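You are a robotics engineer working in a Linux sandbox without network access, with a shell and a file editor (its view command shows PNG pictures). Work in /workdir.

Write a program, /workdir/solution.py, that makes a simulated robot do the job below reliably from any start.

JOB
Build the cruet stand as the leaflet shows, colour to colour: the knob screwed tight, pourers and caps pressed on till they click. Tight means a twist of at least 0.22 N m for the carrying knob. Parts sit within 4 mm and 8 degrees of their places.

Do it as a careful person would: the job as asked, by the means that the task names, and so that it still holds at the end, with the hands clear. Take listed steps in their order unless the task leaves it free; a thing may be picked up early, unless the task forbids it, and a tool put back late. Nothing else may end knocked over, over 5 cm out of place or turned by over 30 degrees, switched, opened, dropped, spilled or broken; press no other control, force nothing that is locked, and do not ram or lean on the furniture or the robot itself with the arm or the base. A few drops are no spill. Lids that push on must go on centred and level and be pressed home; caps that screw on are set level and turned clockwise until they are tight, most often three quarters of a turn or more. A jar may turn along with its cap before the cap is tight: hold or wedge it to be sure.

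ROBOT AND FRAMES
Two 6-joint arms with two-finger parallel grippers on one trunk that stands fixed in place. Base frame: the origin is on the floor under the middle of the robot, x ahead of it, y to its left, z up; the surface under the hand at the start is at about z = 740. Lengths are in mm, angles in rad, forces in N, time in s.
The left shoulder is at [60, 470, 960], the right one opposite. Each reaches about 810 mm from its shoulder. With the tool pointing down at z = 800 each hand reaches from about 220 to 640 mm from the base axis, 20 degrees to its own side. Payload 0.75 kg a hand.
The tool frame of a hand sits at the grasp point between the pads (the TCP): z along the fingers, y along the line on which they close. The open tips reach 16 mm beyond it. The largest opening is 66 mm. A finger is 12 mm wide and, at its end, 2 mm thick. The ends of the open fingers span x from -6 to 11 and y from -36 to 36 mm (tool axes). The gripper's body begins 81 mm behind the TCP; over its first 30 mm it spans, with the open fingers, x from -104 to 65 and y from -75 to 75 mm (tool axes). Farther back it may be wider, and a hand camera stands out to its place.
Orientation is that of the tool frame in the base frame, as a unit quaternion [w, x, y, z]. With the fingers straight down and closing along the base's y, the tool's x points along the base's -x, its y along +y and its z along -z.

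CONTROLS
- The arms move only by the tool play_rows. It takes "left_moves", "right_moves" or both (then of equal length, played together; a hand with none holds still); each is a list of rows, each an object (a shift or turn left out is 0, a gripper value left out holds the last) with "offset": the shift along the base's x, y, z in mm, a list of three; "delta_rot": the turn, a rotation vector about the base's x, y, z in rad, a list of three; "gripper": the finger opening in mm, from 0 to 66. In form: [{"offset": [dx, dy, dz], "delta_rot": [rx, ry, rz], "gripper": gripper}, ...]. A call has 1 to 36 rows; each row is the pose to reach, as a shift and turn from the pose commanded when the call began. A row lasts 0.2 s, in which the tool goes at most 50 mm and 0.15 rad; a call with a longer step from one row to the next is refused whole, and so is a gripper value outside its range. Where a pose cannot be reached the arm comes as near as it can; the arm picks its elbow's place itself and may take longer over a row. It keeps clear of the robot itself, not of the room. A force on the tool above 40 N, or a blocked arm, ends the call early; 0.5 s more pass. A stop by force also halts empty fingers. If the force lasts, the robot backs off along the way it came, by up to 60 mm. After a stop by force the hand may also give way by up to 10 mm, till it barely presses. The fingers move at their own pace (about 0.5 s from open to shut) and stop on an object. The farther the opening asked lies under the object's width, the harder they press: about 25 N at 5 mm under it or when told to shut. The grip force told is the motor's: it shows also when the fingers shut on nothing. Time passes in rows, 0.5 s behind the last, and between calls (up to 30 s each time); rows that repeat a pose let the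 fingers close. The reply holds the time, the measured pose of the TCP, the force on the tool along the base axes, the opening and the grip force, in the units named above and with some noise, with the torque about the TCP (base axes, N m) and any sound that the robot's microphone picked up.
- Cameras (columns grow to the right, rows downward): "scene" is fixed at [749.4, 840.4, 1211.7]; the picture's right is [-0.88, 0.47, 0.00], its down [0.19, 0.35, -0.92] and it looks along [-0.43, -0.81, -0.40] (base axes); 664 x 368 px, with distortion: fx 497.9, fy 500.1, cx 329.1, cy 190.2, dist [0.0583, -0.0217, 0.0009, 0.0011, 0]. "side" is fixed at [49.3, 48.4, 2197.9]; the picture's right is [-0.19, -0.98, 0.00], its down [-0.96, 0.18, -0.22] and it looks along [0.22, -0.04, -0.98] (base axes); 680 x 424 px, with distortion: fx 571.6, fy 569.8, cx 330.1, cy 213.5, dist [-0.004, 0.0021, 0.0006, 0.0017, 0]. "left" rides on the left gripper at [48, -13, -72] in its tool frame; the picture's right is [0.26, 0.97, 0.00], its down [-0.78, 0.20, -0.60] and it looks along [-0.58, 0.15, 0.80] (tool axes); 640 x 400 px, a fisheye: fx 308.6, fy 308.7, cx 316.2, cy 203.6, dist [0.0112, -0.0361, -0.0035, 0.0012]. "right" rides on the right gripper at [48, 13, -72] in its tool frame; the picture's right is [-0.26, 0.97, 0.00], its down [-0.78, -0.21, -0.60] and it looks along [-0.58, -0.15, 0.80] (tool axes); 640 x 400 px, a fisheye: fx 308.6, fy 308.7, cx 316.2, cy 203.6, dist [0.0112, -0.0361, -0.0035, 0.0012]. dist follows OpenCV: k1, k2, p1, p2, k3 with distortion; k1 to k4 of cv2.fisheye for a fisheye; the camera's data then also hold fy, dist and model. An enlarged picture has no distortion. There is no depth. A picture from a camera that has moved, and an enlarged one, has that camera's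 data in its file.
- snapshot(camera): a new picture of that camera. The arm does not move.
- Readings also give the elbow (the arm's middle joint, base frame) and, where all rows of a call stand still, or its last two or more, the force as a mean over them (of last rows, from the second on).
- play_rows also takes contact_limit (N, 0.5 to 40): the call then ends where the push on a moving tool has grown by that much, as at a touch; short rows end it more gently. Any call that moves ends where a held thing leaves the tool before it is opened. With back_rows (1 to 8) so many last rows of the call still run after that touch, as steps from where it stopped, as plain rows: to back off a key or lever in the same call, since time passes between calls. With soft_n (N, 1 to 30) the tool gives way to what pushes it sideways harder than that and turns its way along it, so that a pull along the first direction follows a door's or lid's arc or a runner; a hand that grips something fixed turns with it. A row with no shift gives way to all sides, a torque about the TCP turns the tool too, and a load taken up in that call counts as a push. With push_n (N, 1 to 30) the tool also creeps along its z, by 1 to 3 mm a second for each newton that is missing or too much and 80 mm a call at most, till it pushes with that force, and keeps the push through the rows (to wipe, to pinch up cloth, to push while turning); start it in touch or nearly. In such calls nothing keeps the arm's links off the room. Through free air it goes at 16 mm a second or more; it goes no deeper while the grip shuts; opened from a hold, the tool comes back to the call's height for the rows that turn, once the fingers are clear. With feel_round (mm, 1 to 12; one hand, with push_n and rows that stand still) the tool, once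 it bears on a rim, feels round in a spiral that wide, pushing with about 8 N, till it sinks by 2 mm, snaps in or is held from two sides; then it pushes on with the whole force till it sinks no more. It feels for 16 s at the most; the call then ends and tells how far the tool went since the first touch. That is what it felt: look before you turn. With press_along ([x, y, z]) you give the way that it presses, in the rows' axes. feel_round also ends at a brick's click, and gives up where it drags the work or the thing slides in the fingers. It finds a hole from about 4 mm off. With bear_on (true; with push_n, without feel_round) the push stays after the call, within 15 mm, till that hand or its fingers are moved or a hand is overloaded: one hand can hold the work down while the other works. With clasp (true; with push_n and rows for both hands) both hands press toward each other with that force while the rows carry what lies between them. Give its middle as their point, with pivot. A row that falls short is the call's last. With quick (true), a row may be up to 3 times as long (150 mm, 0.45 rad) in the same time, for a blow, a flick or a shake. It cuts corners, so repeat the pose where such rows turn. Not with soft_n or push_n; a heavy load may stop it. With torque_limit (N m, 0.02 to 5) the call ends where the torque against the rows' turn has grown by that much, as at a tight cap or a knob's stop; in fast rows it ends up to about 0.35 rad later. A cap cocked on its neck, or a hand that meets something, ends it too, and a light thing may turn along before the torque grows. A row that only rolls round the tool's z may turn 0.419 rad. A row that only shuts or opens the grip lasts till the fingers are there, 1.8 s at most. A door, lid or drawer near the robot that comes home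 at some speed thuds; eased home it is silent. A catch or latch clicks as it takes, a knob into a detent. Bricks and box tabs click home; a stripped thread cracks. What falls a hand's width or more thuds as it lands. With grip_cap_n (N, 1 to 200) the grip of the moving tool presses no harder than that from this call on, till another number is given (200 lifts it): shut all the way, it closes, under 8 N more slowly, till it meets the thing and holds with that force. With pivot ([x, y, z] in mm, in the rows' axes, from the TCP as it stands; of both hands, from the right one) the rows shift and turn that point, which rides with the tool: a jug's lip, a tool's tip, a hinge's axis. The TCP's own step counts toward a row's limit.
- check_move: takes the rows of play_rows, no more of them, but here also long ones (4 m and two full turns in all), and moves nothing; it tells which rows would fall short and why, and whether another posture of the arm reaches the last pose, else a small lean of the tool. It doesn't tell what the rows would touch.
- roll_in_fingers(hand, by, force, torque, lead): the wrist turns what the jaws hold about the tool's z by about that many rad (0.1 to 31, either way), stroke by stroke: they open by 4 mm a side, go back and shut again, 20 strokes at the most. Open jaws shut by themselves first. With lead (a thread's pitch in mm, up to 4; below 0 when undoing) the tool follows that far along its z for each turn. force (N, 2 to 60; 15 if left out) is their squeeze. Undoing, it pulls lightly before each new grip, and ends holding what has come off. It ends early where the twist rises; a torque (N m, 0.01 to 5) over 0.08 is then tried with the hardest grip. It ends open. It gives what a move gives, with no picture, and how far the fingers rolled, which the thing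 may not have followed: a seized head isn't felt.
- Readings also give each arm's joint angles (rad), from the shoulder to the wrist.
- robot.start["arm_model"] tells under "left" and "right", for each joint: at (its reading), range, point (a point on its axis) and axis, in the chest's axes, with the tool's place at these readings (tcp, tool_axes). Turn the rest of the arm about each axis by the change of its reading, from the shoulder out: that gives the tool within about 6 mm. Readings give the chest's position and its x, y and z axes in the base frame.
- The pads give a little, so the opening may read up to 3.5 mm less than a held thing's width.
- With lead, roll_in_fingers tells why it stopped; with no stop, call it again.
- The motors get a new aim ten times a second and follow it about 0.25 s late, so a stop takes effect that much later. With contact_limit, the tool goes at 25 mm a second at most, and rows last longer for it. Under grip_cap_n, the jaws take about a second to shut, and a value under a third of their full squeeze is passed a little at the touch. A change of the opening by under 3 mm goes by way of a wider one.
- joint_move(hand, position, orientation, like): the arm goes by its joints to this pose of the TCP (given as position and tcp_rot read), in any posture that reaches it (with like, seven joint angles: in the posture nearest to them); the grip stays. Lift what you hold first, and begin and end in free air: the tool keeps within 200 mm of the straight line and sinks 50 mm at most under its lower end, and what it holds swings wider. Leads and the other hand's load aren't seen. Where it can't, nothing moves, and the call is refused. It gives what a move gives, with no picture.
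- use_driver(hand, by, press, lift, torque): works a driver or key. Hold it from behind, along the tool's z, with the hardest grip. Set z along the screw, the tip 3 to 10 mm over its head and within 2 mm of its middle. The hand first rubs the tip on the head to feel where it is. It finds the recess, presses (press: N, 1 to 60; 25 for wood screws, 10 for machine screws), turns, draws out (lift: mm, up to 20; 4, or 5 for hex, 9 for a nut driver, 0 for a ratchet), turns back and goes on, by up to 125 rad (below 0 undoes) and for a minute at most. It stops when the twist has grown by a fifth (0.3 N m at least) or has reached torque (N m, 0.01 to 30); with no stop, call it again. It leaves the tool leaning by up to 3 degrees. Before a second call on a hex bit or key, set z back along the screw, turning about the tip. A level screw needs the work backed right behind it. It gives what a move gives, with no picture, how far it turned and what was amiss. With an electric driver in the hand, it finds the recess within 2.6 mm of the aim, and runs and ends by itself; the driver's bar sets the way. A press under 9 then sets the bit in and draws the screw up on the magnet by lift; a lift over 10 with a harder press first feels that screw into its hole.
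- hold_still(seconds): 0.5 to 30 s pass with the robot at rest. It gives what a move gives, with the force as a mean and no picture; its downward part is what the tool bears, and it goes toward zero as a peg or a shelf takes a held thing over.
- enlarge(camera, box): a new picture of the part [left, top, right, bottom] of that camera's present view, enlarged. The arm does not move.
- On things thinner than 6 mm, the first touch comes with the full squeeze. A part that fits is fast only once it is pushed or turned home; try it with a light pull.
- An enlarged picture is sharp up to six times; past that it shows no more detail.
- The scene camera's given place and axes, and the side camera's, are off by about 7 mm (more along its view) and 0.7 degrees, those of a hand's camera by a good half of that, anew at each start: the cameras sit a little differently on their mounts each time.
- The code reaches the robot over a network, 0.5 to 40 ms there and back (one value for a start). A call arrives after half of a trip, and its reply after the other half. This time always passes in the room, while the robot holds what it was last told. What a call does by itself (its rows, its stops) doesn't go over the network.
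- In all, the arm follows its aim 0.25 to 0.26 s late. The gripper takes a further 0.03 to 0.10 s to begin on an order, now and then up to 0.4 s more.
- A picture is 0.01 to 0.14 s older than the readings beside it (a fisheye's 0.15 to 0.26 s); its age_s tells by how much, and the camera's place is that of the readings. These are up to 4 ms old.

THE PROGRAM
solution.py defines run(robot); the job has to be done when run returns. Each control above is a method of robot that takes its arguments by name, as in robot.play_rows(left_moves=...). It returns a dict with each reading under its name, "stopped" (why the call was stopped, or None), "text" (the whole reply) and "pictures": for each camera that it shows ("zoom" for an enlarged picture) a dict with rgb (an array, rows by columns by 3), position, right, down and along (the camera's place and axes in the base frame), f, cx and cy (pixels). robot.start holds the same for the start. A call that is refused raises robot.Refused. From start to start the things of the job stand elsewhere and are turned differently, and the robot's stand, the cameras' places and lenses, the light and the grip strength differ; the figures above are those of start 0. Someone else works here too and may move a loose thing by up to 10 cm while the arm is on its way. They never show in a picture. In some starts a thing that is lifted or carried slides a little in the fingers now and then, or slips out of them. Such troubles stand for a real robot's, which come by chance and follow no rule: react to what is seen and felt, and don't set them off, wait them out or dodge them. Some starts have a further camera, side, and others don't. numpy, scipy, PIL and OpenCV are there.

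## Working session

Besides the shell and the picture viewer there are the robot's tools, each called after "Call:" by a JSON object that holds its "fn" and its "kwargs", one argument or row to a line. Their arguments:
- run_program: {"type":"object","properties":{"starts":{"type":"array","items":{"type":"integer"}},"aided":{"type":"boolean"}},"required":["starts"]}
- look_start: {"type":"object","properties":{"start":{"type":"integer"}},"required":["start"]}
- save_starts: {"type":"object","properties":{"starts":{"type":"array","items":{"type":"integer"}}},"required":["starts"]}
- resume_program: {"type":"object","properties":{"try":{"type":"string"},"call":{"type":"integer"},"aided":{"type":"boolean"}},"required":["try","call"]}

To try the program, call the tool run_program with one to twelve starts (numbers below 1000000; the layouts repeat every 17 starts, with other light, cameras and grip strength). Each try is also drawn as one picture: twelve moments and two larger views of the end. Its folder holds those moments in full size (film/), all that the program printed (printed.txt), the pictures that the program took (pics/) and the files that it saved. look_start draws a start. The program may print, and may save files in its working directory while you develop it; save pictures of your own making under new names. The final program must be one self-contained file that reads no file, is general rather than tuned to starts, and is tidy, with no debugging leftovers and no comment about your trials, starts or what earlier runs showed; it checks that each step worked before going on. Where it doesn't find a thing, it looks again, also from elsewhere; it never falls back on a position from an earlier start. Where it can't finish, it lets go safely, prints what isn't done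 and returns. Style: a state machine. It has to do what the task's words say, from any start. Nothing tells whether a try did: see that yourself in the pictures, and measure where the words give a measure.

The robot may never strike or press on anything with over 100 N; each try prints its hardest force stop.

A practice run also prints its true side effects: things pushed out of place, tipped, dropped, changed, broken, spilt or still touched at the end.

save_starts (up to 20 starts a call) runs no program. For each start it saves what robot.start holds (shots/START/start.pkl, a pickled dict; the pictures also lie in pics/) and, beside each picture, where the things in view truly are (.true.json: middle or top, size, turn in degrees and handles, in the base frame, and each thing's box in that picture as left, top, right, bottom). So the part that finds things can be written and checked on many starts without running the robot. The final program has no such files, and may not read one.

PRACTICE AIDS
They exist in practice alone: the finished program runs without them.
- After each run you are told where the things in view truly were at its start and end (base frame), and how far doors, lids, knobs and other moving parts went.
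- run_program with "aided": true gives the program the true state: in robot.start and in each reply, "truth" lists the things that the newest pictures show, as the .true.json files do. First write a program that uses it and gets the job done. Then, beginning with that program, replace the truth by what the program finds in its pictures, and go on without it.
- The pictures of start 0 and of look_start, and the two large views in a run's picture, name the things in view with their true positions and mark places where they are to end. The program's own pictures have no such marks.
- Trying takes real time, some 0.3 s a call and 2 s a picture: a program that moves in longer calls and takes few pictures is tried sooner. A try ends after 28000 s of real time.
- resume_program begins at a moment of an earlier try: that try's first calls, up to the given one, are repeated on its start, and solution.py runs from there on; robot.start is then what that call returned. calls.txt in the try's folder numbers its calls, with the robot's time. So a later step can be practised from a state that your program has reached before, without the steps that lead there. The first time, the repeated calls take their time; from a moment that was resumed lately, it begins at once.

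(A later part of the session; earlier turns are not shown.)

```bash
cd /workdir; cat dev/x_screw.py dev/devrun.py dev/go.sh dev/sum.sh dev/mv.py; cat src/b_zparts.py
```

```text
def screw(job):
    arm,part=job.arm,job.part
    def tr():
        rig.close_up(rig.other(arm),part.foot,60)
        return [(n,DEV.truth[n]['centre'],DEV.truth[n]['yaw']) for n in ('carrying knob','cruet stand')]
    def rd(): return rig.reply[arm.name+'_force'],rig.reply[arm.name+'_moment']
    job.lower_to(0,8)
    DEV.log(tr())
    tool0=job.tool_for(-job.miss()[2]); axis=job.step.goal[:3,3]
    space=job.planner.space([part],job.planner.other_hand(arm))
    def ok(a):
        q=arm.ik(turned(tool0,rot_z(a),axis)); return q is not None and space.gap(job.planner.skin(arm,q,46),10)>8
    A=np.radians(np.arange(0,180,4))
    hi=list(itertools.takewhile(ok,A))[-1]; lo=-list(itertools.takewhile(lambda a:ok(-a),A))[-1]
    DEV.log('range',np.degrees([lo,hi]))
    def arc(a,b,dz=0): return [arm.ik(shifted(turned(tool0,rot_z(x),axis),dz*UP),True) for x in np.linspace(a,b,2+int(abs(a-b)/.05))]
    a=0; z0=part.foot[2]
    for k in range(14):
        try:
            for b in np.linspace(a,lo,3)[1:]:
                rig.glide(arm,[arc(a,b,part.foot[2]-z0)],wrench=push(3),torque_limit=0.3); a=b
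                DEV.log('turn',np.degrees(b),job.miss(),*rd())
        except Setback as e:
            DEV.log(e,rd(),tr(),rig.reply['text']); break
        DEV.log(k,tr())
        dz=part.foot[2]-z0
        rig.set_fingers(arm,48); arm.held=None
        rig.glide(arm,[arc(lo,hi,dz)]); a=hi
        rig.set_fingers(arm,0); arm.held=part
    return State.RELEASE
Job.screw=screw

"""solution.py for development: runs src/ with logging, checkpoints and resume."""
import os; os.environ['OMP_NUM_THREADS']=os.environ['OPENBLAS_NUM_THREADS']='1'
import sys; sys.path.insert(0,'/workdir/dev')
import lib, traceback, json
from lib import *
np.set_printoptions(precision=1)
class Counter:
    def __init__(s,robot,n): s.r=robot; s.n=n; s.start=robot.start; s.Refused=robot.Refused; s.clock=robot.start.get('clock',0)
    def __getattr__(s,name):
        def f(**k):
            s.n+=1; t=time.time(); r=getattr(s.r,name)(**k); DEV.spent[name]=DEV.spent.get(name,0)+np.array([1,time.time()-t]); s.clock=r.get('clock',s.clock); s.last=name
            if r.get('truth'): DEV.truth.update({t['name']:t for t in r['truth']})
            odd=[l for l in r['text'].split('\n') if l and not l.startswith(('left','right','chest','clock'))]
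            if name!='enlarge' and (odd or r['stopped']): DEV.log('!!',name,odd)
            return r
        return f
class DEV:
    truth={}; k=0; cfg={}; spent={}; moves=[]; asked=None
    def motion(arm,rows): DEV.moves.append(dict(n=DEV.c.n,t=DEV.c.clock,arm=arm.name,aim=arm.aim.copy(),q=arm.q.copy(),way=arm.way.copy(),held=arm.held and arm.held.kind,asked=DEV.asked,rows=rows,state=DEV.now,f=DEV.job.rig.reply[arm.name+'_force'],m=DEV.job.rig.reply[arm.name+'_moment'])); DEV.asked=None
    def log(*a): print(f'{DEV.c.n:4d} {DEV.c.clock:6.1f}',*[round(float(x),2) if isinstance(x,(float,np.floating)) else x for x in a],file=DEV.out,flush=True)
    def desc(st):
        if not st: return 'NONE'
        z=st.tool[:3,2]; return f"{st.arm.name[0]}{st.cost:.1f} l{np.degrees(np.arccos(-z[2]))*(1 if st.tool[2,0]<0 else -1):.0f} h{np.degrees(np.arctan2(z[1],z[0])):.0f} w{st.width:.0f}"
    def state(job):
        DEV.now=job.state.name; DEV.job=job; pickle.dump((job.rig.arms,DEV.moves),open('moves.pkl','wb')) if DEV.now in('CHOOSE','RECOVER') else 0
        DEV.log('==',job.state.name,getattr(job,'part',''),f'real {time.time()-DEV.t0:.0f}')
        if job.state.name in ('CHOOSE','CARRY','ALIGN','PRESS','SCREW','SEARCH','REACH','INSPECT','RECOVER'):
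            r,job.rig.robot=job.rig.robot,None
            os.makedirs('ck',exist_ok=True); pickle.dump(job,open(f'ck/{DEV.c.n}.pkl','wb')); job.rig.robot=r
        if job.state.name=='CHOOSE' and DEV.cfg.get('only'): job.steps=[st for st in job.steps if eval(DEV.cfg['only'],dict(k=st.part.kind,c=st.part.colour))]
        if DEV.cfg.get('stop') and eval(DEV.cfg['stop'],dict(job=job,s=job.state.name,n=DEV.c.n,done=sum(s.done for s in getattr(job,'steps',[])))): raise KeyboardInterrupt
    def survey(job,views,points):
        DEV.log('calib',calibrate.dbg,' '.join(f'{p.kind[:3]}{p.match:.2f}' if p.pose is not None else f'NO {p}' for p in job.scene.parts))
        pickle.dump((job.rig.arms,views,dict(DEV.truth),points),open(f'survey{DEV.c.n}.pkl','wb'))
    def look(tag,views,bodies,screens,shifts,before):
        os.makedirs('look',exist_ok=True); sh=np.zeros((len(views),3)) if shifts is None else shifts
        DEV.log(tag,*[f'| {b} m{b.match:.2f}{"".join(f"/{x:.2f}" for x in b.view_matches) if len(views)>1 else ""} d{b.middle-b.at(p).middle} t{np.degrees(angle_between(b.axis,UP)):.1f}' for b,p in zip(bodies,before)],'' if shifts is None else f'| link {shifts[-1]-shifts[0]}')
        cv2.imwrite(f'look/{DEV.c.n:04d}_{tag}.jpg',np.hstack([overlay(v,bodies,screens,s) for v,s in zip(views,sh)]),[cv2.IMWRITE_JPEG_QUALITY,88])
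        pickle.dump((views,bodies,before,screens,sh),open(f'look/{DEV.c.n:04d}_{tag}.pkl','wb'))
lib.DEV=DEV
def run(robot):
    cfg=json.load(open('/workdir/dev/cfg.json')); DEV.cfg=cfg=dict(cfg,**cfg.get(os.getcwd().split('start')[-1],{})); DEV.out=open('log.txt','w'); DEV.t0=time.time()
    if robot.start.get('clock',1)>0:
        job=pickle.load(open(f"/workdir/runs/{cfg['try']}/ck/{cfg['call']}.pkl",'rb')); job.rig.robot=DEV.c=Counter(robot,cfg['call'])
        q=[a.q for a in job.rig.arms]; job.rig.call('hold_still',seconds=.5); DEV.log('resumed',[norm(a.q-x) for a,x in zip(job.rig.arms,q)])
    else: DEV.c=Counter(robot,0); job=Job(DEV.c)
    try:
        if cfg.get('exec'): exec(open(cfg['exec']).read(),dict(globals(),job=job,rig=job.rig))
        job.run()
    except KeyboardInterrupt: DEV.log('STOP')
    except Exception: DEV.log('CRASH',traceback.format_exc())
    DEV.log('END real',time.time()-DEV.t0,'cpu',time.process_time(),DEV.spent)
#!/bin/bash
# go.sh '{"stop": "done>=2", "try": "...", "call": n, "exec": "file"}'
echo "$1" > /workdir/dev/cfg.json; cp /workdir/dev/devrun.py /workdir/solution.py; cd /workdir/dev && python -c "import lib"; date
#!/bin/bash
# short summary of the newest run (or run number $1)
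cd /workdir; n=${1:-$(ls runs | tail -1 | cut -c1-3)}; date
for d in runs/${n}_*; do s=${d##*start}; echo "## $d L$((s%17)) placed $(grep -c 'in its place\.' $d/printed.txt)"; grep -E "SETBACK|!!|Error|CRASH|END real|GIVE_UP" $d/log.txt | grep -v "'heard: snap'\]" | cut -c1-${2:-150} | head -${3:-14}; done
from lib import *
D=[]
for f in sum((glob.glob(f'/workdir/runs/{r}*/moves.pkl') for r in sys.argv[1:]),[]):
    arms,M=pickle.load(open(f,'rb')); A={a.name:a for a in arms}; last={}
    for m in M:
        m['A']=A[m['arm']]; m['prev']=last.get(m['arm']); last[m['arm']]=m
        if m['prev'] is not None: D.append(m)
free=[m for m in D if m['state'] in('LOOK','REACH','CARRY','ALIGN','SEARCH') and m['asked'] is not None]
print(len(D),len(free))
for j in range(6):
    X=[];Y=[]
    for m in free:
        a=m['A']; dq=m['q'][j]-m['prev']['q'][j]
        if abs(m['way'][j])<1 or np.sign(dq)!=m['way'][j] or abs(dq)<.003: continue
        elbow,wrist,axes,tool=a.chain(m['q']); links=unit(np.array([elbow-a.shoulder,wrist-elbow,tool[:3,2],tool[:3,0]]))
        g=axes[j]@cross(links,-UP).T; w=m['way'][j]; sg=a.sag(m['q'])[j]*1e3
        load=(m['held']=='cruet')*a.strain(m['q'],push(1))[j]*1e3
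        X.append([*g,-w,-w*abs(sg+1.6*load)/10,-w*(m['rows']==2),load,m['arm']=='left',m['arm']=='right']); Y.append((m['q'][j]-m['aim'][j])*1e3)
    X=np.array(X,float);Y=np.array(Y); old=Y-X[:,:3]@JOINT_SAG[j]*1e3-X[:,4]*JOINT_PLAY[j]*1e3-X[:,7]*1.6
    c=np.linalg.solve(X.T@X+.3*np.eye(X.shape[1]),X.T@Y); print(j,len(Y),'old %.2f/%.2f new %.2f'%(old.mean(),old.std(),(Y-X@c).std()),c.round(1))
# --------------------------------------------------------------------------- the parts

COLOURS = ("green", "yellow", "red", "blue")  # the seats, counter-clockwise from the stand's x
LIQUIDS = {"green": "olive", "yellow": "yellow", "red": "red", "blue": "yellow"}
SEAT_SPOTS = dict(zip(COLOURS, [(60, 0), (0, 60), (-60, 0), (0, -60)]))
DECK_Z, SEAT_Z, NECK_TOP, ROD_TOP = 18.0, 18.3, 143.3, 166.0
TRAY_HEIGHT = 8.0


def tube(inner, outer, foot, top):
    return [(inner, foot), (outer, foot), (outer, top), (inner, top)]


@lru_cache(maxsize=None)
def pieces_of(kind, colour=None):
    """The solids of a part. Its origin is the middle of its foot, its axis z."""
    if kind == "stand":
        deck = [(0, 0), (94.9, 0), (94.9, 16), (93.3, DECK_Z), (0, DECK_Z)]
        rod = [(0, DECK_Z), (3.9, DECK_Z), (3.9, ROD_TOP - 1.2), (2.9, ROD_TOP), (0, ROD_TOP)]
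        seat = [(0, DECK_Z), (28.3, DECK_Z), (28.3, 30), (26.3, 30), (25.1, 28.3), (25.1, SEAT_Z),
                (0, SEAT_Z)]
        return [Lathe(deck, "slate"), Lathe(rod, "steel"),
                *[Lathe(seat, name, spot) for name, spot in SEAT_SPOTS.items()]]
    if kind == "cruet":
        glass = [(0, 0), (22, 0), (23.9, 2), (23.9, 82), (11.9, 102), (11.9, 125), (8.5, 125),
                 (8.5, 102), (0, 102)]
        return [Lathe(glass, "glass", weight=0.7), Lathe(tube(0, 21, 5.4, 69), None, weight=0.05),
                Lathe(tube(23.9, 24.1, 19, 69), colour), Lathe(tube(0, 20.9, 62, 79.4), LIQUIDS[colour])]
    if kind == "guard":
        spoke = Block.box((9, 42), (-4.5, 4.5), (0, 3.2))
        return [Lathe(tube(4.8, 10.4, 0, 16), "steel"),
                *[Lathe(tube(13.6, 18.9, 0, 4), "steel", spot) for spot in SEAT_SPOTS.values()],
                *[Block(spoke.corners @ rot_z(k * np.pi / 2), "steel") for k in range(4)]]
    if kind == "pourer":
        plug = [(0, 0), (6.6, 0), (8.2, 2), (8.2, 16), (13.4, 16), (13.4, 27), (12, 29), (0, 29)]
        spout = [(0, 29), (3.4, 29), (3.4, 54.5), (2.4, 56), (0, 56)]
        return [Lathe(plug, colour), Lathe(spout, "steel")]
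    if kind == "knob":
        return [Lathe([(0, 0), (10.9, 0), (10.9, 22), (7.9, 26), (7.9, 40), (16.9, 47.5),
                       (16.9, 64), (12.9, 68), (0, 68)], "walnut")]
    if kind == "cap":
        return [Lathe([(3.7, 0), (6.9, 0), (6.9, 17), (6.2, 18), (0, 18), (0, 12), (3.7, 12)], colour)]
    if kind == "tray":
        cups = [Lathe(tube(0, 11, 8, 24), None, (-55, y), 0.3) for y in (-90, -30, 30, 90)]
        pegs = [Lathe(tube(0, 3.5, 8, 15), None, (-115, y), 0.3) for y in (-90, -30, 30, 90)]
        posts = [Lathe(tube(0, 3.5, 8, 18), None, (-105, y), 0.3) for y in (0, -70)]
        return [Block.box((-150, 150), (-130, 130), (0, TRAY_HEIGHT)),
                *(cups + pegs if colour == "grey" else posts)]
    if kind == "washer":
        return [Lathe(tube(4.5, 11.9, 0, 2), "yellow")]
    return [Lathe(tube(4.9, 9.9, 0, 103) if kind == "column" else tube(4.9, 13.1, 0, 12), "beech")]


class Part(Body):
    """A thing on the table, as the program believes it to be."""

    def __init__(self, kind, colour=None, pose=None):
        super().__init__(pieces_of(kind, colour), pose)
        self.kind, self.colour = kind, colour

    def __str__(self):
        return f"{self.colour} {self.kind}" if self.colour else self.kind

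    def at(self, pose):
        return Part(self.kind, self.colour, pose)
```

```bash
cd /workdir; cat src/c_view.py src/c_zfit.py
```

```text
# --------------------------------------------------------------------------- pictures


TABLE_COLOUR = np.array([180.0, 152.0, 116.0])
# Ranges of log(red / green), log(green / blue) and log brightness.
TINTS = {"red": [(0.5, 9), (-0.2, 0.45), (0, 9)],
         "green": [(-9, -0.13), (0.25, 9), (0, 9)],
         "yellow": [(0.1, 0.36), (0.58, 9), (0, 9)],
         "blue": [(-9, -0.13), (-9, -0.15), (0, 9)],
         "olive": [(-0.13, 0.09), (0.45, 9), (0, 9)],
         "beech": [(0.23, 0.46), (0.27, 0.64), (4.3, 9)],
         "walnut": [(0.18, 0.48), (0.06, 0.43), (3.4, 4.8)],
         "slate": [(-0.13, 0.13), (-0.15, 0.2), (3.5, 4.7)]}


def likeness(rgb, *colours):
    """From 0 to 1, how much the pixels look like each of these colours."""
    red, green, blue = np.log(np.moveaxis(rgb, -1, 0) + 12, dtype=np.float32, order="C")
    traits = red - green, green - blue, np.maximum(np.maximum(red, green), blue)
    return [np.minimum.reduce([np.minimum(trait - low, high - trait) / soft + 0.5 for trait, (low, high), soft
                               in zip(traits, TINTS[colour], (0.08, 0.15, 0.3))]).clip(0, 1)
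            for colour in colours]


class View:
    """An enlarged (pinhole) picture of a hand camera."""

    other_hand = ()

    def __init__(self, arm, picture):
        self.arm = arm
        self.rgb = np.ascontiguousarray(picture["rgb"])
        self.f = picture["f"]
        self.centre = np.array([picture["cx"], picture["cy"]]) - 0.5
        self.told_pose = camera_pose(picture)
        self.q = arm.q.copy()
        self.opening = arm.opening
        self.relocate()

    def relocate(self):
        """Work out the camera's true pose by the arm's present calibration."""
        arm = self.arm
        correction = arm.fk(self.q) @ inverse(arm.told.fk(self.q))
        self.pose = correction @ self.told_pose @ arm.mount_error
        self.eye = self.pose[:3, 3]
        self.tool = self.pose @ inverse(arm.mount)
        self.__dict__.pop("clear_mask", None)

    def project(self, points):
        """Pixels and depths of base-frame points."""
        local = (points - self.eye) @ self.pose[:3, :3]
        depth = np.maximum(local[..., 2], 1e-3)
        return local[..., :2] * (self.f / depth)[..., None] + self.centre, depth

    @cached_property
    def clear_mask(self):
        """The pixels that the camera's own fingers leave free."""
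        mask = np.ones(self.rgb.shape[:2], np.uint8)
        for finger in finger_blocks(round(self.opening)):
            pixels = self.project(apply(self.tool, finger.corners[finger.corners[:, 2] > -60]))[0]
            cv2.fillConvexPoly(mask, cv2.convexHull(pixels.clip(-9000, 9000).astype(np.int32)), 0)
        return cv2.erode(mask, np.ones((11, 11)))

    @property
    def hands(self):
        return [hand_body(self.arm, self.tool, self.opening), *self.other_hand]

    @property
    def blur(self):
        """The size of the finest detail, in pixels."""
        return max(1.0, self.f / 1400)

    @cached_property
    def pyramid(self):
        return list(itertools.accumulate(range(4), lambda rgb, _: cv2.pyrDown(rgb), initial=self.rgb))

    def sample(self, pixels, step):
        """The colours at these pixels, smoothed to suit samples that far apart."""
        level = int(np.clip(np.log2(step) + 0.7, 0, 4))
        return cv2.remap(self.pyramid[level], (pixels / 2**level).astype(np.float32), None,
                         cv2.INTER_LINEAR, borderMode=cv2.BORDER_REPLICATE).astype(np.float32)

    def rays(self, pixels):
        local = np.c_[(pixels - self.centre) / self.f, np.ones(len(pixels))]
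        return unit(local) @ self.pose[:3, :3].T


def fisheye_pixels(lens, local):
    """Where camera-frame points fall in the plain picture of a hand camera."""
    theta = np.arctan2(norm(local[:, :2]), local[:, 2])
    bent = theta * (1 + sum(k * theta ** (2 * i + 2) for i, k in enumerate(lens["dist"])))
    return unit(local[:, :2]) * bent[:, None] * lens["f"] + [lens["cx"], lens["cy"]]


# --------------------------------------------------------------------------- calibration

# Expected size of an arm's errors: joint offsets, camera shift and turn, foot shift and turn.
ERROR_SPREAD = np.repeat([0.02, 0.05, 4.0, 0.005, 1.5, 0.006], 3)


def feature_tracks(views):
    """Points seen in several views: arrays of view number, point number, pixel and weight."""
    sift = cv2.SIFT_create(2000, contrastThreshold=0.008, enable_precise_upscale=True)
    pixels, sizes, descriptors = [], [], []
    for view in views:
        grey = cv2.cvtColor(view.rgb, cv2.COLOR_RGB2GRAY)
        lit = cv2.erode((grey > 0.45 * np.percentile(grey, 80)).astype(np.uint8), np.ones((15, 15)))
        keys, found = sift.detectAndCompute(grey, lit | cv2.erode(view.clear_mask, np.ones((90, 90))))
        pixels.append(np.array([k.pt for k in keys]))
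        sizes.append(np.array([k.size for k in keys]))
        descriptors.append(np.sqrt(found / found.sum(1, keepdims=True)))
    first = np.r_[0, np.cumsum([len(p) for p in pixels])]
    links = []
    for i, j in itertools.combinations(range(len(views)), 2):
        alike = descriptors[i] @ descriptors[j].T
        a, b = np.arange(len(alike)), alike.argmax(1)
        best, mutual = alike[a, b], alike.argmax(0)[b] == a
        alike[a, b] = 0
        good = mutual & (1 - best < 0.64 * (1 - alike.max(1)))
        if good.sum() < 25:
            continue
        a, b = a[good], b[good]
        _, agree = cv2.findEssentialMat((pixels[i][a] - views[i].centre) / views[i].f,
                                        (pixels[j][b] - views[j].centre) / views[j].f,
                                        np.eye(3), cv2.USAC_FAST, 0.999, 1 / views[i].f)
        if agree is not None and agree.sum() >= 20:
            links.append(np.c_[a + first[i], b + first[j]][agree.ravel() > 0])
    links = np.vstack(links)
    graph = sparse.coo_matrix((np.ones(len(links)), links.T), shape=(first[-1],) * 2)
    track = sparse.csgraph.connected_components(graph, directed=False)[1]
    seen_in = np.repeat(np.arange(len(views)), np.diff(first))
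    length = np.bincount(track)
    distinct = np.bincount(np.unique(np.c_[track, seen_in], axis=0)[:, 0])
    keep = ((length >= 3) & (length == distinct))[track]
    return (seen_in[keep], np.unique(track[keep], return_inverse=True)[1],
            np.vstack(pixels)[keep], 1 / np.maximum(1, np.concatenate(sizes)[keep] / 4))


def sum_by(index, values):
    total = np.zeros((index.max() + 1,) + values.shape[1:])
    np.add.at(total, index, values)
    return total


def calibrate(arms, views):
    """Bundle adjustment of the joint offsets and camera mounts. Returns the matched points."""
    seen_in, track, pixels, trust = feature_tracks(views)
    focal = np.array([v.f for v in views])[seen_in]
    plane = (pixels - np.array([v.centre for v in views])[seen_in]) / focal[:, None]
    prior = np.tile(ERROR_SPREAD, len(arms)) ** -2.0
    unknowns = np.zeros(len(prior))
    for tolerance in (30, 20, 10, 5, 3, 2, 2, 1, 1, 0.5, 0.5, 0.5, 0.5):
        effects = np.zeros((len(views), 6, len(unknowns)))
        for arm, own in zip(arms, unknowns.reshape(len(arms), -1)):
            arm.offsets, arm.mount_error = own[:6].copy(), frame(own[6:9], rot_of(own[9:12]))
            arm.shoulder, arm.footing = arm.told.shoulder + own[12:15], rot_of(own[15:])
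        for view, effect in zip(views, effects):
            view.relocate()
            own = np.hsplit(effect, len(arms))[arms.index(view.arm)]
            own[:, :6] = view.arm.jacobian(view.q, view.eye)
            own[:3, 6:9] = own[3:, 9:12] = view.pose[:3, :3]
            own[:, 12:] = np.eye(6)
            own[:3, 15:] = -skew(view.eye - view.arm.shoulder)
        poses = np.array([v.pose for v in views])[seen_in]
        rots, eyes = poses[:, :3, :3], poses[:, :3, 3]
        if tolerance > 2:
            rays = np.einsum("nij,nj->ni", rots, unit(np.c_[plane, np.ones(len(plane))]))
            across = np.eye(3) * (1 + 1e-9) - rays[:, :, None] * rays[:, None]
            points = np.linalg.solve(sum_by(track, across),
                                     sum_by(track, across @ eyes[..., None]))[..., 0]
        sight = points[track] - eyes
        local = np.einsum("nji,nj->ni", rots, sight)
        depth = np.maximum(local[:, 2], 50)
        miss = (plane - local[:, :2] / depth[:, None]) * (focal * trust)[:, None]
        weight = (local[:, 2] > 50) / np.sqrt(1 + (norm(miss) / tolerance) ** 2) / 0.4
        lens = np.zeros((len(depth), 2, 3))
        lens[:, 0, 0] = lens[:, 1, 1] = 1
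        lens[:, :, 2] = -local[:, :2] / depth[:, None]
        by_point = lens @ rots.swapaxes(1, 2) * (focal * trust * weight / depth)[:, None, None]
        by_arm = np.concatenate([-by_point, by_point @ skew(sight)], 2) @ effects[seen_in]
        rows = np.concatenate([by_arm, (miss * weight[:, None])[..., None]], 2)
        coupling = sum_by(track, by_point.swapaxes(1, 2) @ rows)
        firmness = sum_by(track, by_point.swapaxes(1, 2) @ by_point) + 1e-5 * np.eye(3)
        if tolerance <= 2:  # points near the table's height are drawn to it
            height = points[:, 2] - TABLE_Z
            pull = 2.0 * np.exp(-0.5 * (height / (2 * tolerance)) ** 2)
            firmness[:, 2, 2] += pull
            coupling[:, 2, -1] -= pull * height
        response = np.linalg.solve(firmness, coupling)
        normal = np.einsum("nki,nkj->ij", rows, rows) - np.einsum("nki,nkj->ij", coupling, response)
        step = np.linalg.solve(normal[:-1, :-1] + np.diag(prior), normal[:-1, -1] - prior * unknowns)
        unknowns += step
        points = points + np.clip(response @ np.r_[-step, 1], -100, 100)
    calibrate.dbg = np.median(norm(miss)), len(points)  # DEV
    return points


# --------------------------------------------------------------------------- fitting shapes

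SEARCH = 12  # samples on either side of an edge


def visible_edges(body, view, spacing, screens):
    """The body's edge points that show in a view: place, way across, weight and piece."""
    rot = body.pose[:3, :3]
    found = [piece.edges((view.eye - body.foot) @ rot, spacing) for piece in body.pieces]
    piece = np.repeat(np.arange(len(found)), [len(rows[0]) for rows in found])
    points, tangents, ways, weights = map(np.concatenate, zip(*found))
    points = apply(body.pose, points)
    pixels, depth = view.project(points)
    keep = (depth > 20) & (abs(pixels - len(view.rgb) / 2) < len(view.rgb) / 2 - 5).all(1)
    for screen in screens:
        if screen.may_hide(body, view.eye):
            keep[keep] = ~screen.hides(points[keep], view.eye)
    across = cross(points[keep] - view.eye, tangents[keep] @ rot.T)
    across *= np.where(dot(across, ways[keep] @ rot.T) < 0, -1, 1)[:, None]
    return points[keep], unit(across @ view.pose[:3, :2]), weights[keep], piece[keep]


class EdgeSearch:
    """The edges found in a picture on short lines across a body's expected edges."""

    def __init__(self, body, view, reach, screens):
        self.body, self.view = body, view
        per_mm = view.f / max(norm(body.middle - view.eye), 60)
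        self.step = max(reach * per_mm / SEARCH, 0.5 * view.blur)
        spacing = max(4 * self.step / per_mm, body.radius / 25)
        points, self.across, self.weight, piece = visible_edges(body, view, spacing, screens)
        self.local = apply(inverse(body.pose), points)
        self.pixels = view.project(points)[0]
        if not len(points):
            return
        lines = self.pixels[:, None] + self.across[:, None] * (
            np.arange(-SEARCH - 3, SEARCH + 4)[:, None] * self.step)
        along = self.across[:, None, ::-1] * [1.5 * self.step, -1.5 * self.step]
        rgb = sum(view.sample(lines + k * along, self.step) for k in (-1, 0, 1)) / 3
        slope = norm((rgb[:, 3:-1] - rgb[:, 1:-3]) / np.sqrt(rgb[:, 2:-2].mean(2, keepdims=True) + 40))
        before, here, after = slope[:, :-2], slope[:, 1:-1], slope[:, 2:]
        bend = np.maximum(2 * here - before - after, 1e-6)
        self.offsets = np.arange(-SEARCH, SEARCH + 1) + ((after - before) / bend / 2).clip(-1, 1)
        self.strength = ((here > before) & (here >= after)) * here**2 / (here**2 + 0.6**2)
        self.strength *= np.sqrt(here / (here.max(1, keepdims=True) + 1e-6))
        for k, solid in enumerate(body.pieces):
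            own = piece == k
            if solid.colour in TINTS and own.any():
                like = likeness(rgb[own] * view.arm.gain, solid.colour)[0]
                inside, outside = like[:, :-6], like[:, 6:]
                self.strength[own] *= 0.1 + 0.9 * np.where(
                    self.weight[own, None] < 1, np.maximum(inside, outside), inside * (1 - 0.5 * outside))
            self.weight[own] *= solid.weight

    def match(self, shift, width):
        """For a camera shifted so: each line's miss in steps, its support, and its derivatives."""
        points = apply(self.body.pose, self.local)
        pixels, depth = self.view.project(points - shift)
        miss = self.offsets - (dot(pixels - self.pixels, self.across) / self.step)[:, None]
        share = self.strength * np.exp(-0.5 * (miss / width) ** 2)
        total = share.sum(1)
        slant = dot(self.view.centre - pixels, self.across)
        by_shift = np.column_stack([self.across * self.view.f, slant]) @ self.view.pose[:3, :3].T
        by_shift /= (depth * self.step)[:, None]
        self.support = self.weight * total / (total + 0.1)
        self.quality = self.weight * np.minimum(1, 2 * total)
        return (share * miss).sum(1) / (total + 1e-9), by_shift, points


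def fit(spreads, views, screens=(), reach=4.0, looseness=0.5):
    """Move bodies onto their edges in the views.

    spreads gives, for each body, how far its shift and turn may be off (base axes); each camera
    may be off by looseness. Sets the bodies' matches and returns the cameras' shifts.
    """
    bodies = list(spreads)
    prior = np.r_[np.concatenate(list(spreads.values())), np.full(3 * len(views), looseness)] ** -2.0
    moved = np.zeros(len(prior))
    shifts = moved[6 * len(bodies):].reshape(-1, 3)
    for span in [r for r in (reach, reach / 2, reach / 4) if r > 2] + [1.5]:
        searches = [EdgeSearch(body, view, span, [*bodies, *screens, *view.hands])
                    for body in bodies for view in views]
        searches = [search for search in searches if len(search.local)]
        for width in (6, 4.5, 3, 3, 2, 2) if span > 2 else (3, 2, 1.5, 1.5, 1.5, 1.5):
            normal, pull = np.diag(prior), -prior * moved
            for search in searches:
                b, v = bodies.index(search.body), views.index(search.view)
                miss, by_shift, points = search.match(shifts[v], width)
                rows = np.hstack([by_shift, cross(points - search.body.middle, by_shift), -by_shift])
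                index = np.append(6 * b + np.arange(6), 6 * len(bodies) + 3 * v + np.arange(3))
                weighted = rows.T * search.support / width**2
                normal[index[:, None], index] += weighted @ rows
                pull[index] += weighted @ miss
            step = np.linalg.solve(normal, pull)
            moved += step
            for body, own in zip(bodies, step[:6 * len(bodies)].reshape(-1, 6)):
                body.pose = shifted(turned(body.pose, rot_of(own[3:]), body.middle), own[:3])
    for body in bodies:
        found, expected = np.zeros((2, len(views)))
        for search in searches:
            if search.body is body:
                v = views.index(search.view)
                found[v], expected[v] = search.quality.sum(), search.weight.sum()
        body.match, body.view_matches = found.sum() / (expected.sum() + 5), found / (expected + 5)
    fit.dbg = searches, np.linalg.inv(normal)  # DEV
    return shifts



def improve(part, poses, adjust, enough=1.0):
    """Let adjust() fit the part from each of these poses too, and keep what matches best."""
    best = part.match, part.view_matches, part.pose
    for part.pose in poses:
        if best[0] < enough:
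            adjust()
            if part.match > best[0] + 0.01:
                best = part.match, part.view_matches, part.pose
    part.match, part.view_matches, part.pose = best
```

```bash
cd /workdir; cat src/e_find.py src/f_scene.py
```

```text
# --------------------------------------------------------------------------- finding things

# The tilts, in degrees, at which a part can come to rest.
RESTING_TILTS = {"stand": [0], "cruet": [0, 90], "column": [0, 90], "knob": [0, 83, 180],
                 "pourer": [0, 55, 70, 90, 110], "collar": [0, 28, 90], "washer": [0], "cap": [0, 90]}
SURE = 0.6  # a match that needs no second thought
LOOSE, UPRIGHT = np.array([8, 8, 5, 0.2, 0.2, 0.2]), np.array([3, 3, 1, 0.002, 0.002, 0.05])


class Evidence:
    """What a set of wide views tells about the space over the table, on a grid."""

    CORNER = np.array([150.0, -740.0, TABLE_Z + 2])
    EXTENT = np.array([720, 1440, 100])
    CELL, FINE = 4.0, 2.0

    def __init__(self, views):
        self.views = views

    def flatten(self, view, image, z, cell):
        """The picture thrown onto a level plane; rows run along x, columns along y."""
        scale = len(image) / len(view.rgb)
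        lens = np.r_[np.c_[np.eye(2) * view.f, view.centre] * scale, [UP]]
        plane = np.c_[[0, cell, 0], [cell, 0, 0], np.r_[self.CORNER[:2], z] - view.eye]
        return cv2.warpPerspective(image, lens @ view.pose[:3, :3].T @ plane,
                                   (self.EXTENT[1::-1] / cell).astype(int),
                                   flags=cv2.INTER_LINEAR | cv2.WARP_INVERSE_MAP)

    def table_colour(self):
        rgb = np.vstack([self.flatten(v, v.rgb * v.clear_mask[..., None], TABLE_Z, 10)[17:50, 20:125]
                         for v in self.views]).reshape(-1, 3).astype(float)
        rgb = rgb[rgb[:, 0] > 70]
        warmth = rgb[:, 0] / (rgb[:, 2] + 1)
        low, high = np.percentile(warmth, [55, 92])
        return np.median(rgb[(warmth > low) & (warmth < high)], 0)

    @cached_property
    def votes(self):
        """For each colour and cell, the share of the views that see that colour there."""
        shape = (self.EXTENT / self.CELL).astype(int)
        total = np.zeros((shape[2], 3, *shape[:2], 3), np.float32)
        for view in self.views:
            rgb = view.pyramid[1] * view.arm.gain.astype(np.float32)
            layers = np.dstack(likeness(rgb, *TINTS) + [np.ones_like(rgb[..., 0])])
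            layers = (layers * 255).astype(np.uint8) * view.clear_mask[::2, ::2, None]
            for k, image in enumerate(np.dsplit(layers, 3)):
                image = image.copy()
                for level, z in zip(total, self.CORNER[2] + self.CELL * np.arange(shape[2])):
                    cv2.accumulate(self.flatten(view, image, z, self.CELL), level[k])
        total = total.transpose(1, 4, 2, 3, 0).reshape(9, *shape)
        return dict(zip(TINTS, total[:-1] / (total[-1] + 100)))

    def strokes(self, z):
        """The edges that the views agree on at a height; a complex number holds twice their angle."""
        total, count = 0, 1
        for view in self.views:
            grey = np.log(view.rgb.mean(2, dtype=np.float32) + 15)
            flat = self.flatten(view, grey, z, self.FINE)
            seen = cv2.erode(self.flatten(view, view.clear_mask, z, self.FINE), np.ones((5, 5)))
            slope = (cv2.Sobel(flat, -1, 0, 1) + 1j * cv2.Sobel(flat, -1, 1, 0)) ** 2
            total, count = total + seen * slope / (abs(slope) + 0.1), count + seen
        return total / count

    def flat_places(self, part, z, yaws):
        """For each fine cell, the best match of the part's outline from above, and its yaw."""
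        points, tangents = [np.vstack(rows) for rows in list(zip(
            *[piece.edges(1e5 * UP, self.FINE) for piece in part.pieces if piece.weight == 1]))[:2]]
        spectrum, scores = fft.fft2(self.strokes(z)), []
        for yaw in yaws:
            stencil = np.zeros_like(spectrum)
            cells = np.round(-points @ rot_z(yaw).T / self.FINE).astype(int)
            np.add.at(stencil, (cells[:, 0], cells[:, 1]),
                      -((tangents[:, 0] - 1j * tangents[:, 1]) * np.exp(-1j * yaw)) ** 2)
            scores.append(fft.ifft2(spectrum * fft.fft2(stencil)).real / len(points))
        return np.max(scores, 0), yaws[np.argmax(scores, 0)]

    def flat_poses(self, part, foot_z, top, yaws, count, apart):
        scores, best_yaw = self.flat_places(part, foot_z + top, yaws)
        for _ in range(count):
            cell = np.unravel_index(scores.argmax(), scores.shape)
            yield scores[cell], frame(np.r_[self.CORNER[:2] + np.multiply(cell, self.FINE), foot_z],
                                      rot_z(best_yaw[cell]))
            cv2.circle(scores, (int(cell[1]), int(cell[0])), int(apart / self.FINE), -1, -1)

    def table_edges(self):
        """The x of the table's near edge and the y of its right edge."""
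        strokes = self.strokes(TABLE_Z).real
        near = ndimage.maximum_filter1d(strokes[15:100, 100:620], 5, 0).sum(1).argmax() + 15
        right = ndimage.maximum_filter1d(-strokes[80:, :115], 3, 1).sum(0).argmax()
        return self.CORNER[:2] + np.array([near, right]) * self.FINE

    def vote(self, colour, points):
        cells = ((points - self.CORNER) / self.CELL + 0.5).astype(np.int32)
        volume = self.votes[colour]
        return volume.take(np.ravel_multi_index(np.moveaxis(cells, -1, 0), volume.shape, "clip"))

    def colour_score(self, part, rot, feet):
        """How well the part's colours fill it, and no more than it, with its foot at these places."""
        inside, outside = [], []
        for colour, core, halo in colour_probes(part.kind, part.colour):
            inside.append(self.vote(colour, feet[:, None] + core @ rot.T).mean(1))
            outside.append(self.vote(colour, feet[:, None] + halo @ rot.T).mean(1))
        return np.prod(inside, 0) ** (1 / len(inside)) - 0.7 * np.mean(outside, 0)

    def coloured_poses(self, part, ground, count):
        """The likeliest resting poses of a part; ground(places) is the height that bears it."""
        colour, core, _ = colour_probes(part.kind, part.colour)[-1]
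        width = max(1, round(np.ptp(core[:, 0]) / self.CELL / 2))
        peaks = ndimage.uniform_filter(self.votes[colour], (width, width, 1)).max(2)
        spots = self.CORNER + self.CELL * np.c_[np.argwhere(peaks >= 0), np.zeros(peaks.size)]
        spots = spots[np.argsort(-peaks.ravel())[:4000]]
        spots[:, 2] = ground(spots)
        spots = spots[np.isfinite(spots[:, 2])][:400]
        found = []
        for tilt in np.radians(RESTING_TILTS[part.kind]):
            turns = 48 if part.kind == "stand" else 16 if 0 < tilt < 3 else 1
            for rot in [rot_z(k * 2 * np.pi / turns) @ rot_y(tilt) for k in range(turns)]:
                feet = spots - np.r_[(rot @ core.mean(0))[:2], (part.skin @ rot[2]).min()]
                scores = self.colour_score(part, rot, feet) + 0.04 * (tilt == 0)
                found += [(scores[k], frame(feet[k], rot), spots[k]) for k in np.argsort(-scores)[:120]]
        found.sort(key=lambda entry: -entry[0])
        chosen = []
        for score, pose, spot in found:
            if all(norm(at - spot) > 11 or other[:3, 2] @ pose[:3, 2] < 0.8 for _, other, at in chosen):
                chosen.append((score, pose, spot))
            if len(chosen) == count or score < found[0][0] - 0.25:
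                break
        return [entry[:2] for entry in chosen]

    def explain(self, part):
        """Take a found part's colours out of the votes."""
        reach = np.array([-1, 1])[:, None] * (part.radius + 10)
        low, high = np.clip((part.middle + reach - self.CORNER) / self.CELL, 0, self.EXTENT / self.CELL)
        cells = np.mgrid[tuple(map(slice, low.astype(int), high.astype(int)))].reshape(3, -1)
        local = apply(inverse(part.pose), self.CORNER + cells.T * self.CELL)
        for piece in part.pieces:
            distance = piece.distance(local)
            for colour, volume in self.votes.items():
                volume[tuple(cells[:, distance < (5 if colour == piece.colour else 0)])] = 0


@lru_cache(maxsize=None)
def colour_probes(kind, colour):
    """For each coloured piece of a part: its colour, points in it and points round the part."""
    part, probes = Part(kind, colour), []
    rng = np.random.default_rng(0)
    for piece in part.pieces:
        if piece.colour in TINTS:
            points = rng.uniform(piece.low - 10, piece.high + 10, (30000, 3))
            if kind == "cruet":  # the middle of its band is a white label
                points = points[abs(points[:, 2] - 44) > 18]
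            clear = np.min([other.distance(points) for other in part.pieces], 0)
            probes.append((piece.colour, points[piece.distance(points) < 0.1][:60],
                           points[(clear > 5) & (clear < 10)][:60]))
    return probes


def best_views(views, part, screens, count):
    """The views that show the part best, from different sides."""
    probes = apply(part.pose, part.skin[:: 1 + len(part.skin) // 20])
    worth = []
    for view in views:
        pixels = view.project(probes)[0].astype(np.float32)
        seen = cv2.remap(view.clear_mask, pixels[None], None, cv2.INTER_NEAREST)[0] > 0
        for screen in screens:
            if seen.any() and screen.may_hide(part, view.eye):
                seen &= ~screen.hides(probes, view.eye)
        worth.append(seen.mean() ** 2 * view.f / norm(part.middle - view.eye))
    worth, chosen = np.array(worth), []
    sights = unit(np.array([view.eye for view in views]) - part.middle)
    while len(chosen) < count and worth.max() > 0.05:
        chosen.append(views[worth.argmax()])
        worth *= np.minimum(1, norm(sights - sights[worth.argmax()]) / 0.7)
    return chosen


def upright(part):
    return turned(part.pose, rot_between(part.axis, UP), part.middle)


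def reversed_pose(part):
    return part.pose @ frame(part.height * UP, rot_x(np.pi))


def settle(part, views, screens, reach):
    """Fit a resting part to the views; one that is nearly upright is taken to be so."""
    fit({part: UPRIGHT * 2 if part.kind in ("stand", "tray") else LOOSE}, views, screens, reach, 0.3)
    if angle_between(part.axis, UP) < 0.9 / part.radius:
        part.pose = upright(part)
        fit({part: UPRIGHT}, views, screens, 0, 0.3)


def look_alikes(part):
    """Poses that leave the part's colour in about the same place: first its own and the reverse."""
    heart = colour_probes(part.kind, part.colour)[0][1][:, 2].mean() * UP
    rots = [np.eye(3), rot_x(np.pi)]
    if part.match < SURE and part.radius < 45:
        rots += [rot_between(UP, axis) for tilt in (0.8, 1.57, 2.35) for axis in ring(np.sin(tilt), np.cos(tilt), 8)]
    return [part.pose @ frame(heart + slide * UP, rot) @ frame(-heart)
            for k, rot in enumerate(rots) for slide in ((0, -5, 5) if k < 2 else (0,))]


def mouth_evidence(cap, views):
    """Above 0 where the cap's hole shows at its foot, below 0 where it shows at its other end."""
    evidence = 0.0
    for view, (z, sign) in itertools.product(views, ((0, 1), (cap.height, -1))):
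        points = apply(cap.pose, np.vstack([ring(2.2, z, 12), ring(5.2, z, 12)]))
        facing = -sign * cap.axis @ unit(view.eye - cap.middle)
        pixels = view.project(points)[0]
        if facing > 0.3 and pixels.min() > 0 and pixels.max() < len(view.rgb):
            rgb = view.sample(pixels[None], 1)[0] * view.arm.gain
            if likeness(rgb[12:], cap.colour)[0].mean() > 0.7:
                middle, rim = np.log(rgb.max(1) + 12).reshape(2, -1)
                hollow = abs(np.median(rim) - middle).mean()
                evidence += sign * facing * np.clip(hollow - 0.08, -0.08, 0.08)
    return evidence


def find_leaflet(views, points):
    """The leaflet's easel, from the points that were matched on its face and from its outline."""
    points = points[(points[:, 0] > 550) & (points[:, 0] < 950) & (abs(points[:, 2] - 890) < 135)]
    best = []
    for yaw in np.arange(-0.7, 0.7, 0.01):
        local = (points - TABLE_Z * UP) @ rot_z(yaw)
        foot = local[:, 0] - local[:, 2] * np.tan(np.radians(30))
        near = abs(foot - foot[:, None]) < 3
        members = near[near.sum(1).argmax()]
        if members.sum() > len(best):
            best = local[members]
            middle = np.percentile(best[:, 1], [2, 98]).mean()
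            pose = frame(rot_z(yaw) @ [foot[members].mean(), middle, TABLE_Z], rot_z(yaw))
    face = [Block([(z * np.tan(np.radians(30)) + x, y, z) for x in (-0.5, 0) for y in (-210, 210) for z in (6, 264)])]
    views = best_views(views, Body(face, pose), [], 5)
    boards = [Body(face, pose @ frame([0, y, 0])) for y in range(-72, 73, 12)]
    for board in boards:
        fit({board: np.array([3, 10, 1, 0.002, 0.002, 0.05])}, views, [], 9, 0.3)
    easel = [(x, y, z) for x, z in ((-2, 0), (153, 268), (190, 0)) for y in (-212, 212)]
    return Body([Block(easel)], max(boards, key=lambda board: board.match).pose)


class Scene:
    """Everything on the table, as last seen."""

    def __init__(self, views, points):
        evidence = Evidence(views)
        self.near_edge, self.right_edge = evidence.table_edges()
        self.leaflet = find_leaflet(views, points)
        self.table, deck, wall = [Body([Block.box(*sides)], frame()) for sides in (
            [(self.near_edge, 1000), (-900, 900), (600, TABLE_Z)],
            [(-300, 190), (-900, 900), (600, 836)],
            [(-300, 1000), (-1000, self.right_edge - 15), (600, 1600)])]
        self.fixtures = [self.leaflet, deck, wall]
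        self.stand = Part("stand")
        self.parts = [self.stand, *[Part("cruet", colour) for colour in COLOURS[::-1]],
                      Part("column"), Part("knob"), *[Part("pourer", colour) for colour in COLOURS],
                      Part("guard"), Part("collar"), Part("washer"),
                      *[Part("cap", colour) for colour in COLOURS]]
        self.trays = []
        self.find_trays(evidence)
        self.find(self.parts, evidence)

    def part(self, kind, colour=None):
        return next(p for p in self.parts if (p.kind, p.colour) == (kind, colour))

    def others(self, *parts):
        return [p for p in self.parts if p.pose is not None and p not in parts]

    @property
    def floors(self):
        return [self.table, *[Body(tray.pieces[:1], tray.pose) for tray in self.trays]]

    def ground(self, places):
        """The height of the table or tray under each place; infinite off the table."""
        heights = np.full(len(places), TABLE_Z)
        for tray in self.trays:
            local = apply(inverse(tray.pose), places)
            heights[(abs(local[:, :2]) < tray.bounds[1][:2]).all(1)] += TRAY_HEIGHT
        off = (places[:, 0] < self.near_edge) | (abs(places[:, 1] - self.right_edge - 595) > 595)
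        off |= self.leaflet.pieces[0].distance(apply(inverse(self.leaflet.pose), places) * [1, 1, 0] + UP) < 0
        return np.where(off, np.inf, heights)

    def find_trays(self, evidence):
        trays = []
        for _, pose in evidence.flat_poses(Part("tray"), TABLE_Z, TRAY_HEIGHT, np.arange(-0.4, 0.41, 0.02), 2, 270):
            shade = np.median([view.sample(view.project(apply(pose, ring(60, 8, 12)))[0][None], 2) * view.arm.gain
                               for view in best_views(evidence.views, Part("tray", None, pose), [], 4)])
            trays.append((shade, pose))
        trays.sort(key=lambda entry: entry[0])
        self.trays = [Part("tray", colour, pose) for colour, (_, pose) in zip(("grey", "white"), trays)]
        for tray in self.trays:
            settle(tray, best_views(evidence.views, tray, [], 6), [], 5)

    def confirm(self, part, evidence):
        """Whether the part is where it was, as far as these views can tell."""
        trial = part.at(part.pose)
        views = best_views(evidence.views, trial, self.others(part), 7)
        if len(views) < 3:
            return True
        settle(trial, views, self.others(part), 5)
        if trial.match > SURE:
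            part.pose = trial.pose
        return trial.match > SURE

    def find(self, parts, evidence):
        """Search the whole table for these parts. One that isn't found is left without a pose."""
        for part in parts:
            part.pose = None
        for known in self.others():
            evidence.explain(known)
        for part in parts:
            screens = self.others(part)
            self.take_likeliest(part, evidence, screens)
            if part.pose is None:
                continue
            if part.kind not in ("stand", "guard") and (part.match < SURE or part.axis[2] < 0.999):
                improve(part, look_alikes(part), lambda: settle(
                    part, best_views(evidence.views, part, screens, 7), screens, 9))
            if part.kind in ("column", "collar", "washer") and part.axis[2] < 0:
                part.pose = reversed_pose(part)
            evidence.explain(part)

    def take_likeliest(self, part, evidence, screens):
        if part.kind == "guard":
            poses = [found for z in (TABLE_Z, TABLE_Z + TRAY_HEIGHT) for found in
                     evidence.flat_poses(part, z, 3, np.arange(0, np.pi / 2, 0.035), 3, 30)]
        else:
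            poses = [found for lift in ((0, 8) if part.kind == "washer" else (0,)) for found in
                     evidence.coloured_poses(part, lambda places: self.ground(places) + lift, 20)]
        best = 0.15
        part.dbg = []  # DEV
        for score, pose in sorted(poses, key=lambda entry: -entry[0]):
            trial = part.at(pose)
            settle(trial, best_views(evidence.views, trial, screens, 7), screens, 9)
            if part.kind != "guard":
                score = evidence.colour_score(part, trial.pose[:3, :3], trial.foot[None])[0]
            merit = trial.match * np.sqrt(max(score, 0))
            part.dbg.append((round(float(score), 2), round(float(trial.match), 2), trial.middle.round(), round(float(trial.axis[2]), 2)))  # DEV
            if merit > best:
                best, part.pose, part.match = merit, trial.pose, trial.match
                if trial.match > SURE and trial.axis[2] > 0.999:
                    break
```

```bash
cd /workdir; grep -n -A70 "== SCREW" runs/019_start238/log.txt | cut -c1-190 | head -64
```

```text
345: 500  729.6 == SCREW knob real 1207
346- 501  731.0 lower 0 aimed 3.78 [-0.4  0.3 -7.6] [-1.0, 1.9, 8.2]
347- 502  731.9 lower 0 aimed 0.28 [-0.7  0.7 -7.5] [-0.2, 1.0, 12.4]
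348- 503  732.9 lower 0 aimed -3.22 [-1.1  1.1 -7.1] [-1.0, 0.2, 13.2]
349- 505  733.9 [('carrying knob', [436.0, 30.0, 932.0], -2.0), ('cruet stand', [436.0, 30.0, 823.0], -90.0)]
350- 505  733.9 range [-80.  80.]
351- 506  737.9 turn -40.0 [-1.4 -0.4 -6.8] [-10.3, 7.0, 0.8] [-0.07, -0.14, 0.18]
352- 507  740.6 turn -80.0 [-1.6  0.2 -6.4] [-15.2, 10.1, -0.8] [-0.1, -0.04, 0.2]
353- 509  741.7 0 [('carrying knob', [436.0, 30.0, 932.0], -82.0), ('cruet stand', [436.0, 30.0, 823.0], -90.0)]
354- 513  757.0 turn 0.0 [-1.3  1.6 -7.9] [9.2, -12.1, 1.6] [-0.11, -0.05, 0.11]
355- 514  762.0 turn -80.0 [-0.8  1.5 -7.2] [-16.7, 11.2, -1.1] [-0.09, -0.21, 0.21]
356- 516  763.0 1 [('carrying knob', [436.0, 30.0, 932.0], 120.0), ('cruet stand', [436.0, 30.0, 823.0], -90.0)]
357- 520  779.2 turn 0.0 [-1.4  1.3 -9.7] [8.4, -11.7, 2.7] [0.09, -0.12, 0.1]
358- 521  784.9 turn -80.0 [-1.   1.1 -9. ] [-17.3, 11.0, -0.3] [-0.12, -0.13, 0.19]
359- 523  786.0 2 [('carrying knob', [436.0, 30.0, 931.0], -40.0), ('cruet stand', [436.0, 30.0, 823.0], -90.0)]
360- 527  801.8 turn 0.0 [ -1.2   1.3 -10.3] [10.6, -13.8, 2.3] [0.2, 0.04, 0.08]
361- 528  806.3 turn -80.0 [-0.9  1.4 -9.6] [-17.2, 10.9, 0.7] [0.0, -0.03, 0.24]
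362- 530  807.4 3 [('carrying knob', [436.0, 30.0, 930.0], 159.0), ('cruet stand', [436.0, 30.0, 823.0], -90.0)]
363- 534  824.8 turn 0.0 [ -1.2   1.7 -11. ] [8.8, -11.2, 0.0] [-0.28, -0.16, 0.16]
364- 535  829.4 turn -80.0 [ -0.5   1.5 -10.5] [-17.5, 11.7, -0.1] [-0.19, -0.23, 0.21]
365- 537  830.4 4 [('carrying knob', [436.0, 30.0, 930.0], -4.0), ('cruet stand', [436.0, 30.0, 823.0], -90.0)]
366- 541  846.6 turn 0.0 [ -0.8   1.2 -11.3] [10.6, -14.2, 2.1] [0.08, 0.05, 0.11]
367- 542  851.8 turn -80.0 [ -0.9   1.1 -10.6] [3.6, -3.1, 9.6] [0.21, 0.05, 0.01]
368- 544  852.8 5 [('carrying knob', [436.0, 30.0, 929.0], -164.0), ('cruet stand', [436.0, 30.0, 823.0], -90.0)]
369- 548  869.0 turn 0.0 [ -1.2   1.5 -12. ] [7.7, -10.3, -0.1] [-0.05, -0.27, 0.08]
370- 549  873.6 turn -80.0 [ -0.8   1.5 -11.4] [-18.1, 11.7, -0.8] [-0.12, -0.22, 0.23]
371- 551  874.6 6 [('carrying knob', [436.0, 30.0, 929.0], 37.0), ('cruet stand', [436.0, 30.0, 823.0], -90.0)]
372- 555  889.6 turn 0.0 [ -1.3   1.2 -12.5] [10.9, -13.7, 2.0] [0.12, 0.02, 0.1]
373- 556  893.7 turn -80.0 [ -0.6   1.1 -11.7] [-16.3, 10.8, -0.4] [-0.04, -0.12, 0.22]
374- 558  894.8 7 [('carrying knob', [436.0, 30.0, 928.0], -120.0), ('cruet stand', [436.0, 30.0, 823.0], -90.0)]
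375- 562  909.8 turn 0.0 [ -1.3   1.6 -13.1] [7.1, -10.7, 0.2] [-0.07, -0.32, 0.11]
376- 563  914.0 turn -80.0 [ -0.6   1.4 -12.7] [-17.1, 10.8, -0.3] [-0.11, -0.22, 0.21]
377- 565  915.0 8 [('carrying knob', [436.0, 30.0, 928.0], 82.0), ('cruet stand', [436.0, 30.0, 823.0], -90.0)]
378- 569  931.7 turn 0.0 [ -1.5   1.  -12.9] [5.9, -10.3, 0.6] [-0.11, -0.32, 0.07]
379- 570  936.0 turn -80.0 [ -0.3   1.3 -12.3] [-10.8, 5.8, 0.8] [0.08, 0.1, 0.14]
380- 572  937.0 9 [('carrying knob', [436.0, 30.0, 927.0], -75.0), ('cruet stand', [436.0, 30.0, 823.0], -90.0)]
381- 576  951.8 turn 0.0 [ -1.2   1.3 -13.3] [8.5, -10.2, 1.9] [-0.02, -0.16, 0.06]
382- 577  955.9 turn -80.0 [ -0.5   1.3 -13. ] [-18.7, 12.0, 0.6] [-0.05, -0.14, 0.18]
383- 579  957.0 10 [('carrying knob', [436.0, 30.0, 927.0], 127.0), ('cruet stand', [436.0, 30.0, 823.0], -90.0)]
384- 583  972.7 turn 0.0 [ -1.3   1.8 -13.3] [11.0, -14.0, 2.4] [0.15, 0.02, 0.09]
385- 584  978.5 turn -80.0 [  0.1   1.7 -12.8] [-17.8, 12.1, -0.6] [-0.02, -0.12, 0.23]
386- 586  979.5 11 [('carrying knob', [436.0, 30.0, 926.0], -31.0), ('cruet stand', [436.0, 30.0, 823.0], -90.0)]
387- 590  996.1 turn 0.0 [ -1.5   2.1 -13.5] [3.3, -6.1, 0.1] [-0.33, -0.23, 0.12]
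388- 591 1000.3 turn -80.0 [  0.2   1.9 -12.9] [-18.2, 12.6, -0.2] [-0.08, -0.19, 0.23]
389- 593 1001.4 12 [('carrying knob', [436.0, 30.0, 925.0], 171.0), ('cruet stand', [436.0, 30.0, 823.0], -90.0)]
390- 597 1017.5 turn 0.0 [ -1.4   2.1 -13.2] [11.2, -15.8, 1.9] [0.07, 0.01, 0.06]
391- 598 1022.2 turn -80.0 [ -0.2   1.7 -13. ] [-16.7, 11.8, -0.3] [-0.08, -0.16, 0.25]
392- 600 1023.2 13 [('carrying knob', [436.0, 30.0, 925.0], 15.0), ('cruet stand', [436.0, 30.0, 823.0], -90.0)]
393- 603 1033.8 == RELEASE knob real 2220
394- 606 1037.2 == CHECK knob real 2231
395- 609 1038.2 check | knob m0.75/0.77/0.68 d[-0.   0.2 -0.1] t0.3 | stand m0.21/0.21/0.00 d[0.3 0.3 0.1] t0.0 | link [-0.5 -1.4  0.8]
396- 609 1038.2 checked [0.2 0.  0.2] 0.31
397- 609 1038.2 == CHOOSE knob real 2235
398- 609 1038.2 == LOOK green pourer real 2235
399- 614 1055.4 look | green pourer m0.70 d[-0.4 -0.5 -0.4] t0.1 | link [0. 0. 0.]
400- 614 1055.4 == REACH green pourer real 2259
401- 614 1055.4 pick l0.8 l20 h11 w27 True
402- 618 1068.2 reach | green pourer m0.70/0.70/0.69 d[0.  0.1 0.2] t0.2 | link [-0.1 -0.1 -0.6]
403- 618 1068.2 == GRASP green pourer real 2280
404- 619 1069.8 grasp miss [-0.6  0.4 -9.3]
405- 620 1070.7 grasp miss [-0.4 -1.  -4.3]
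406- 621 1071.7 grasp miss [ 0.1  0.5 -0.8]
407- 622 1072.6 grasp miss [ 0.3 -0.6  0.2]
408- 623 1073.8 closed 26.0 20.2 27
```

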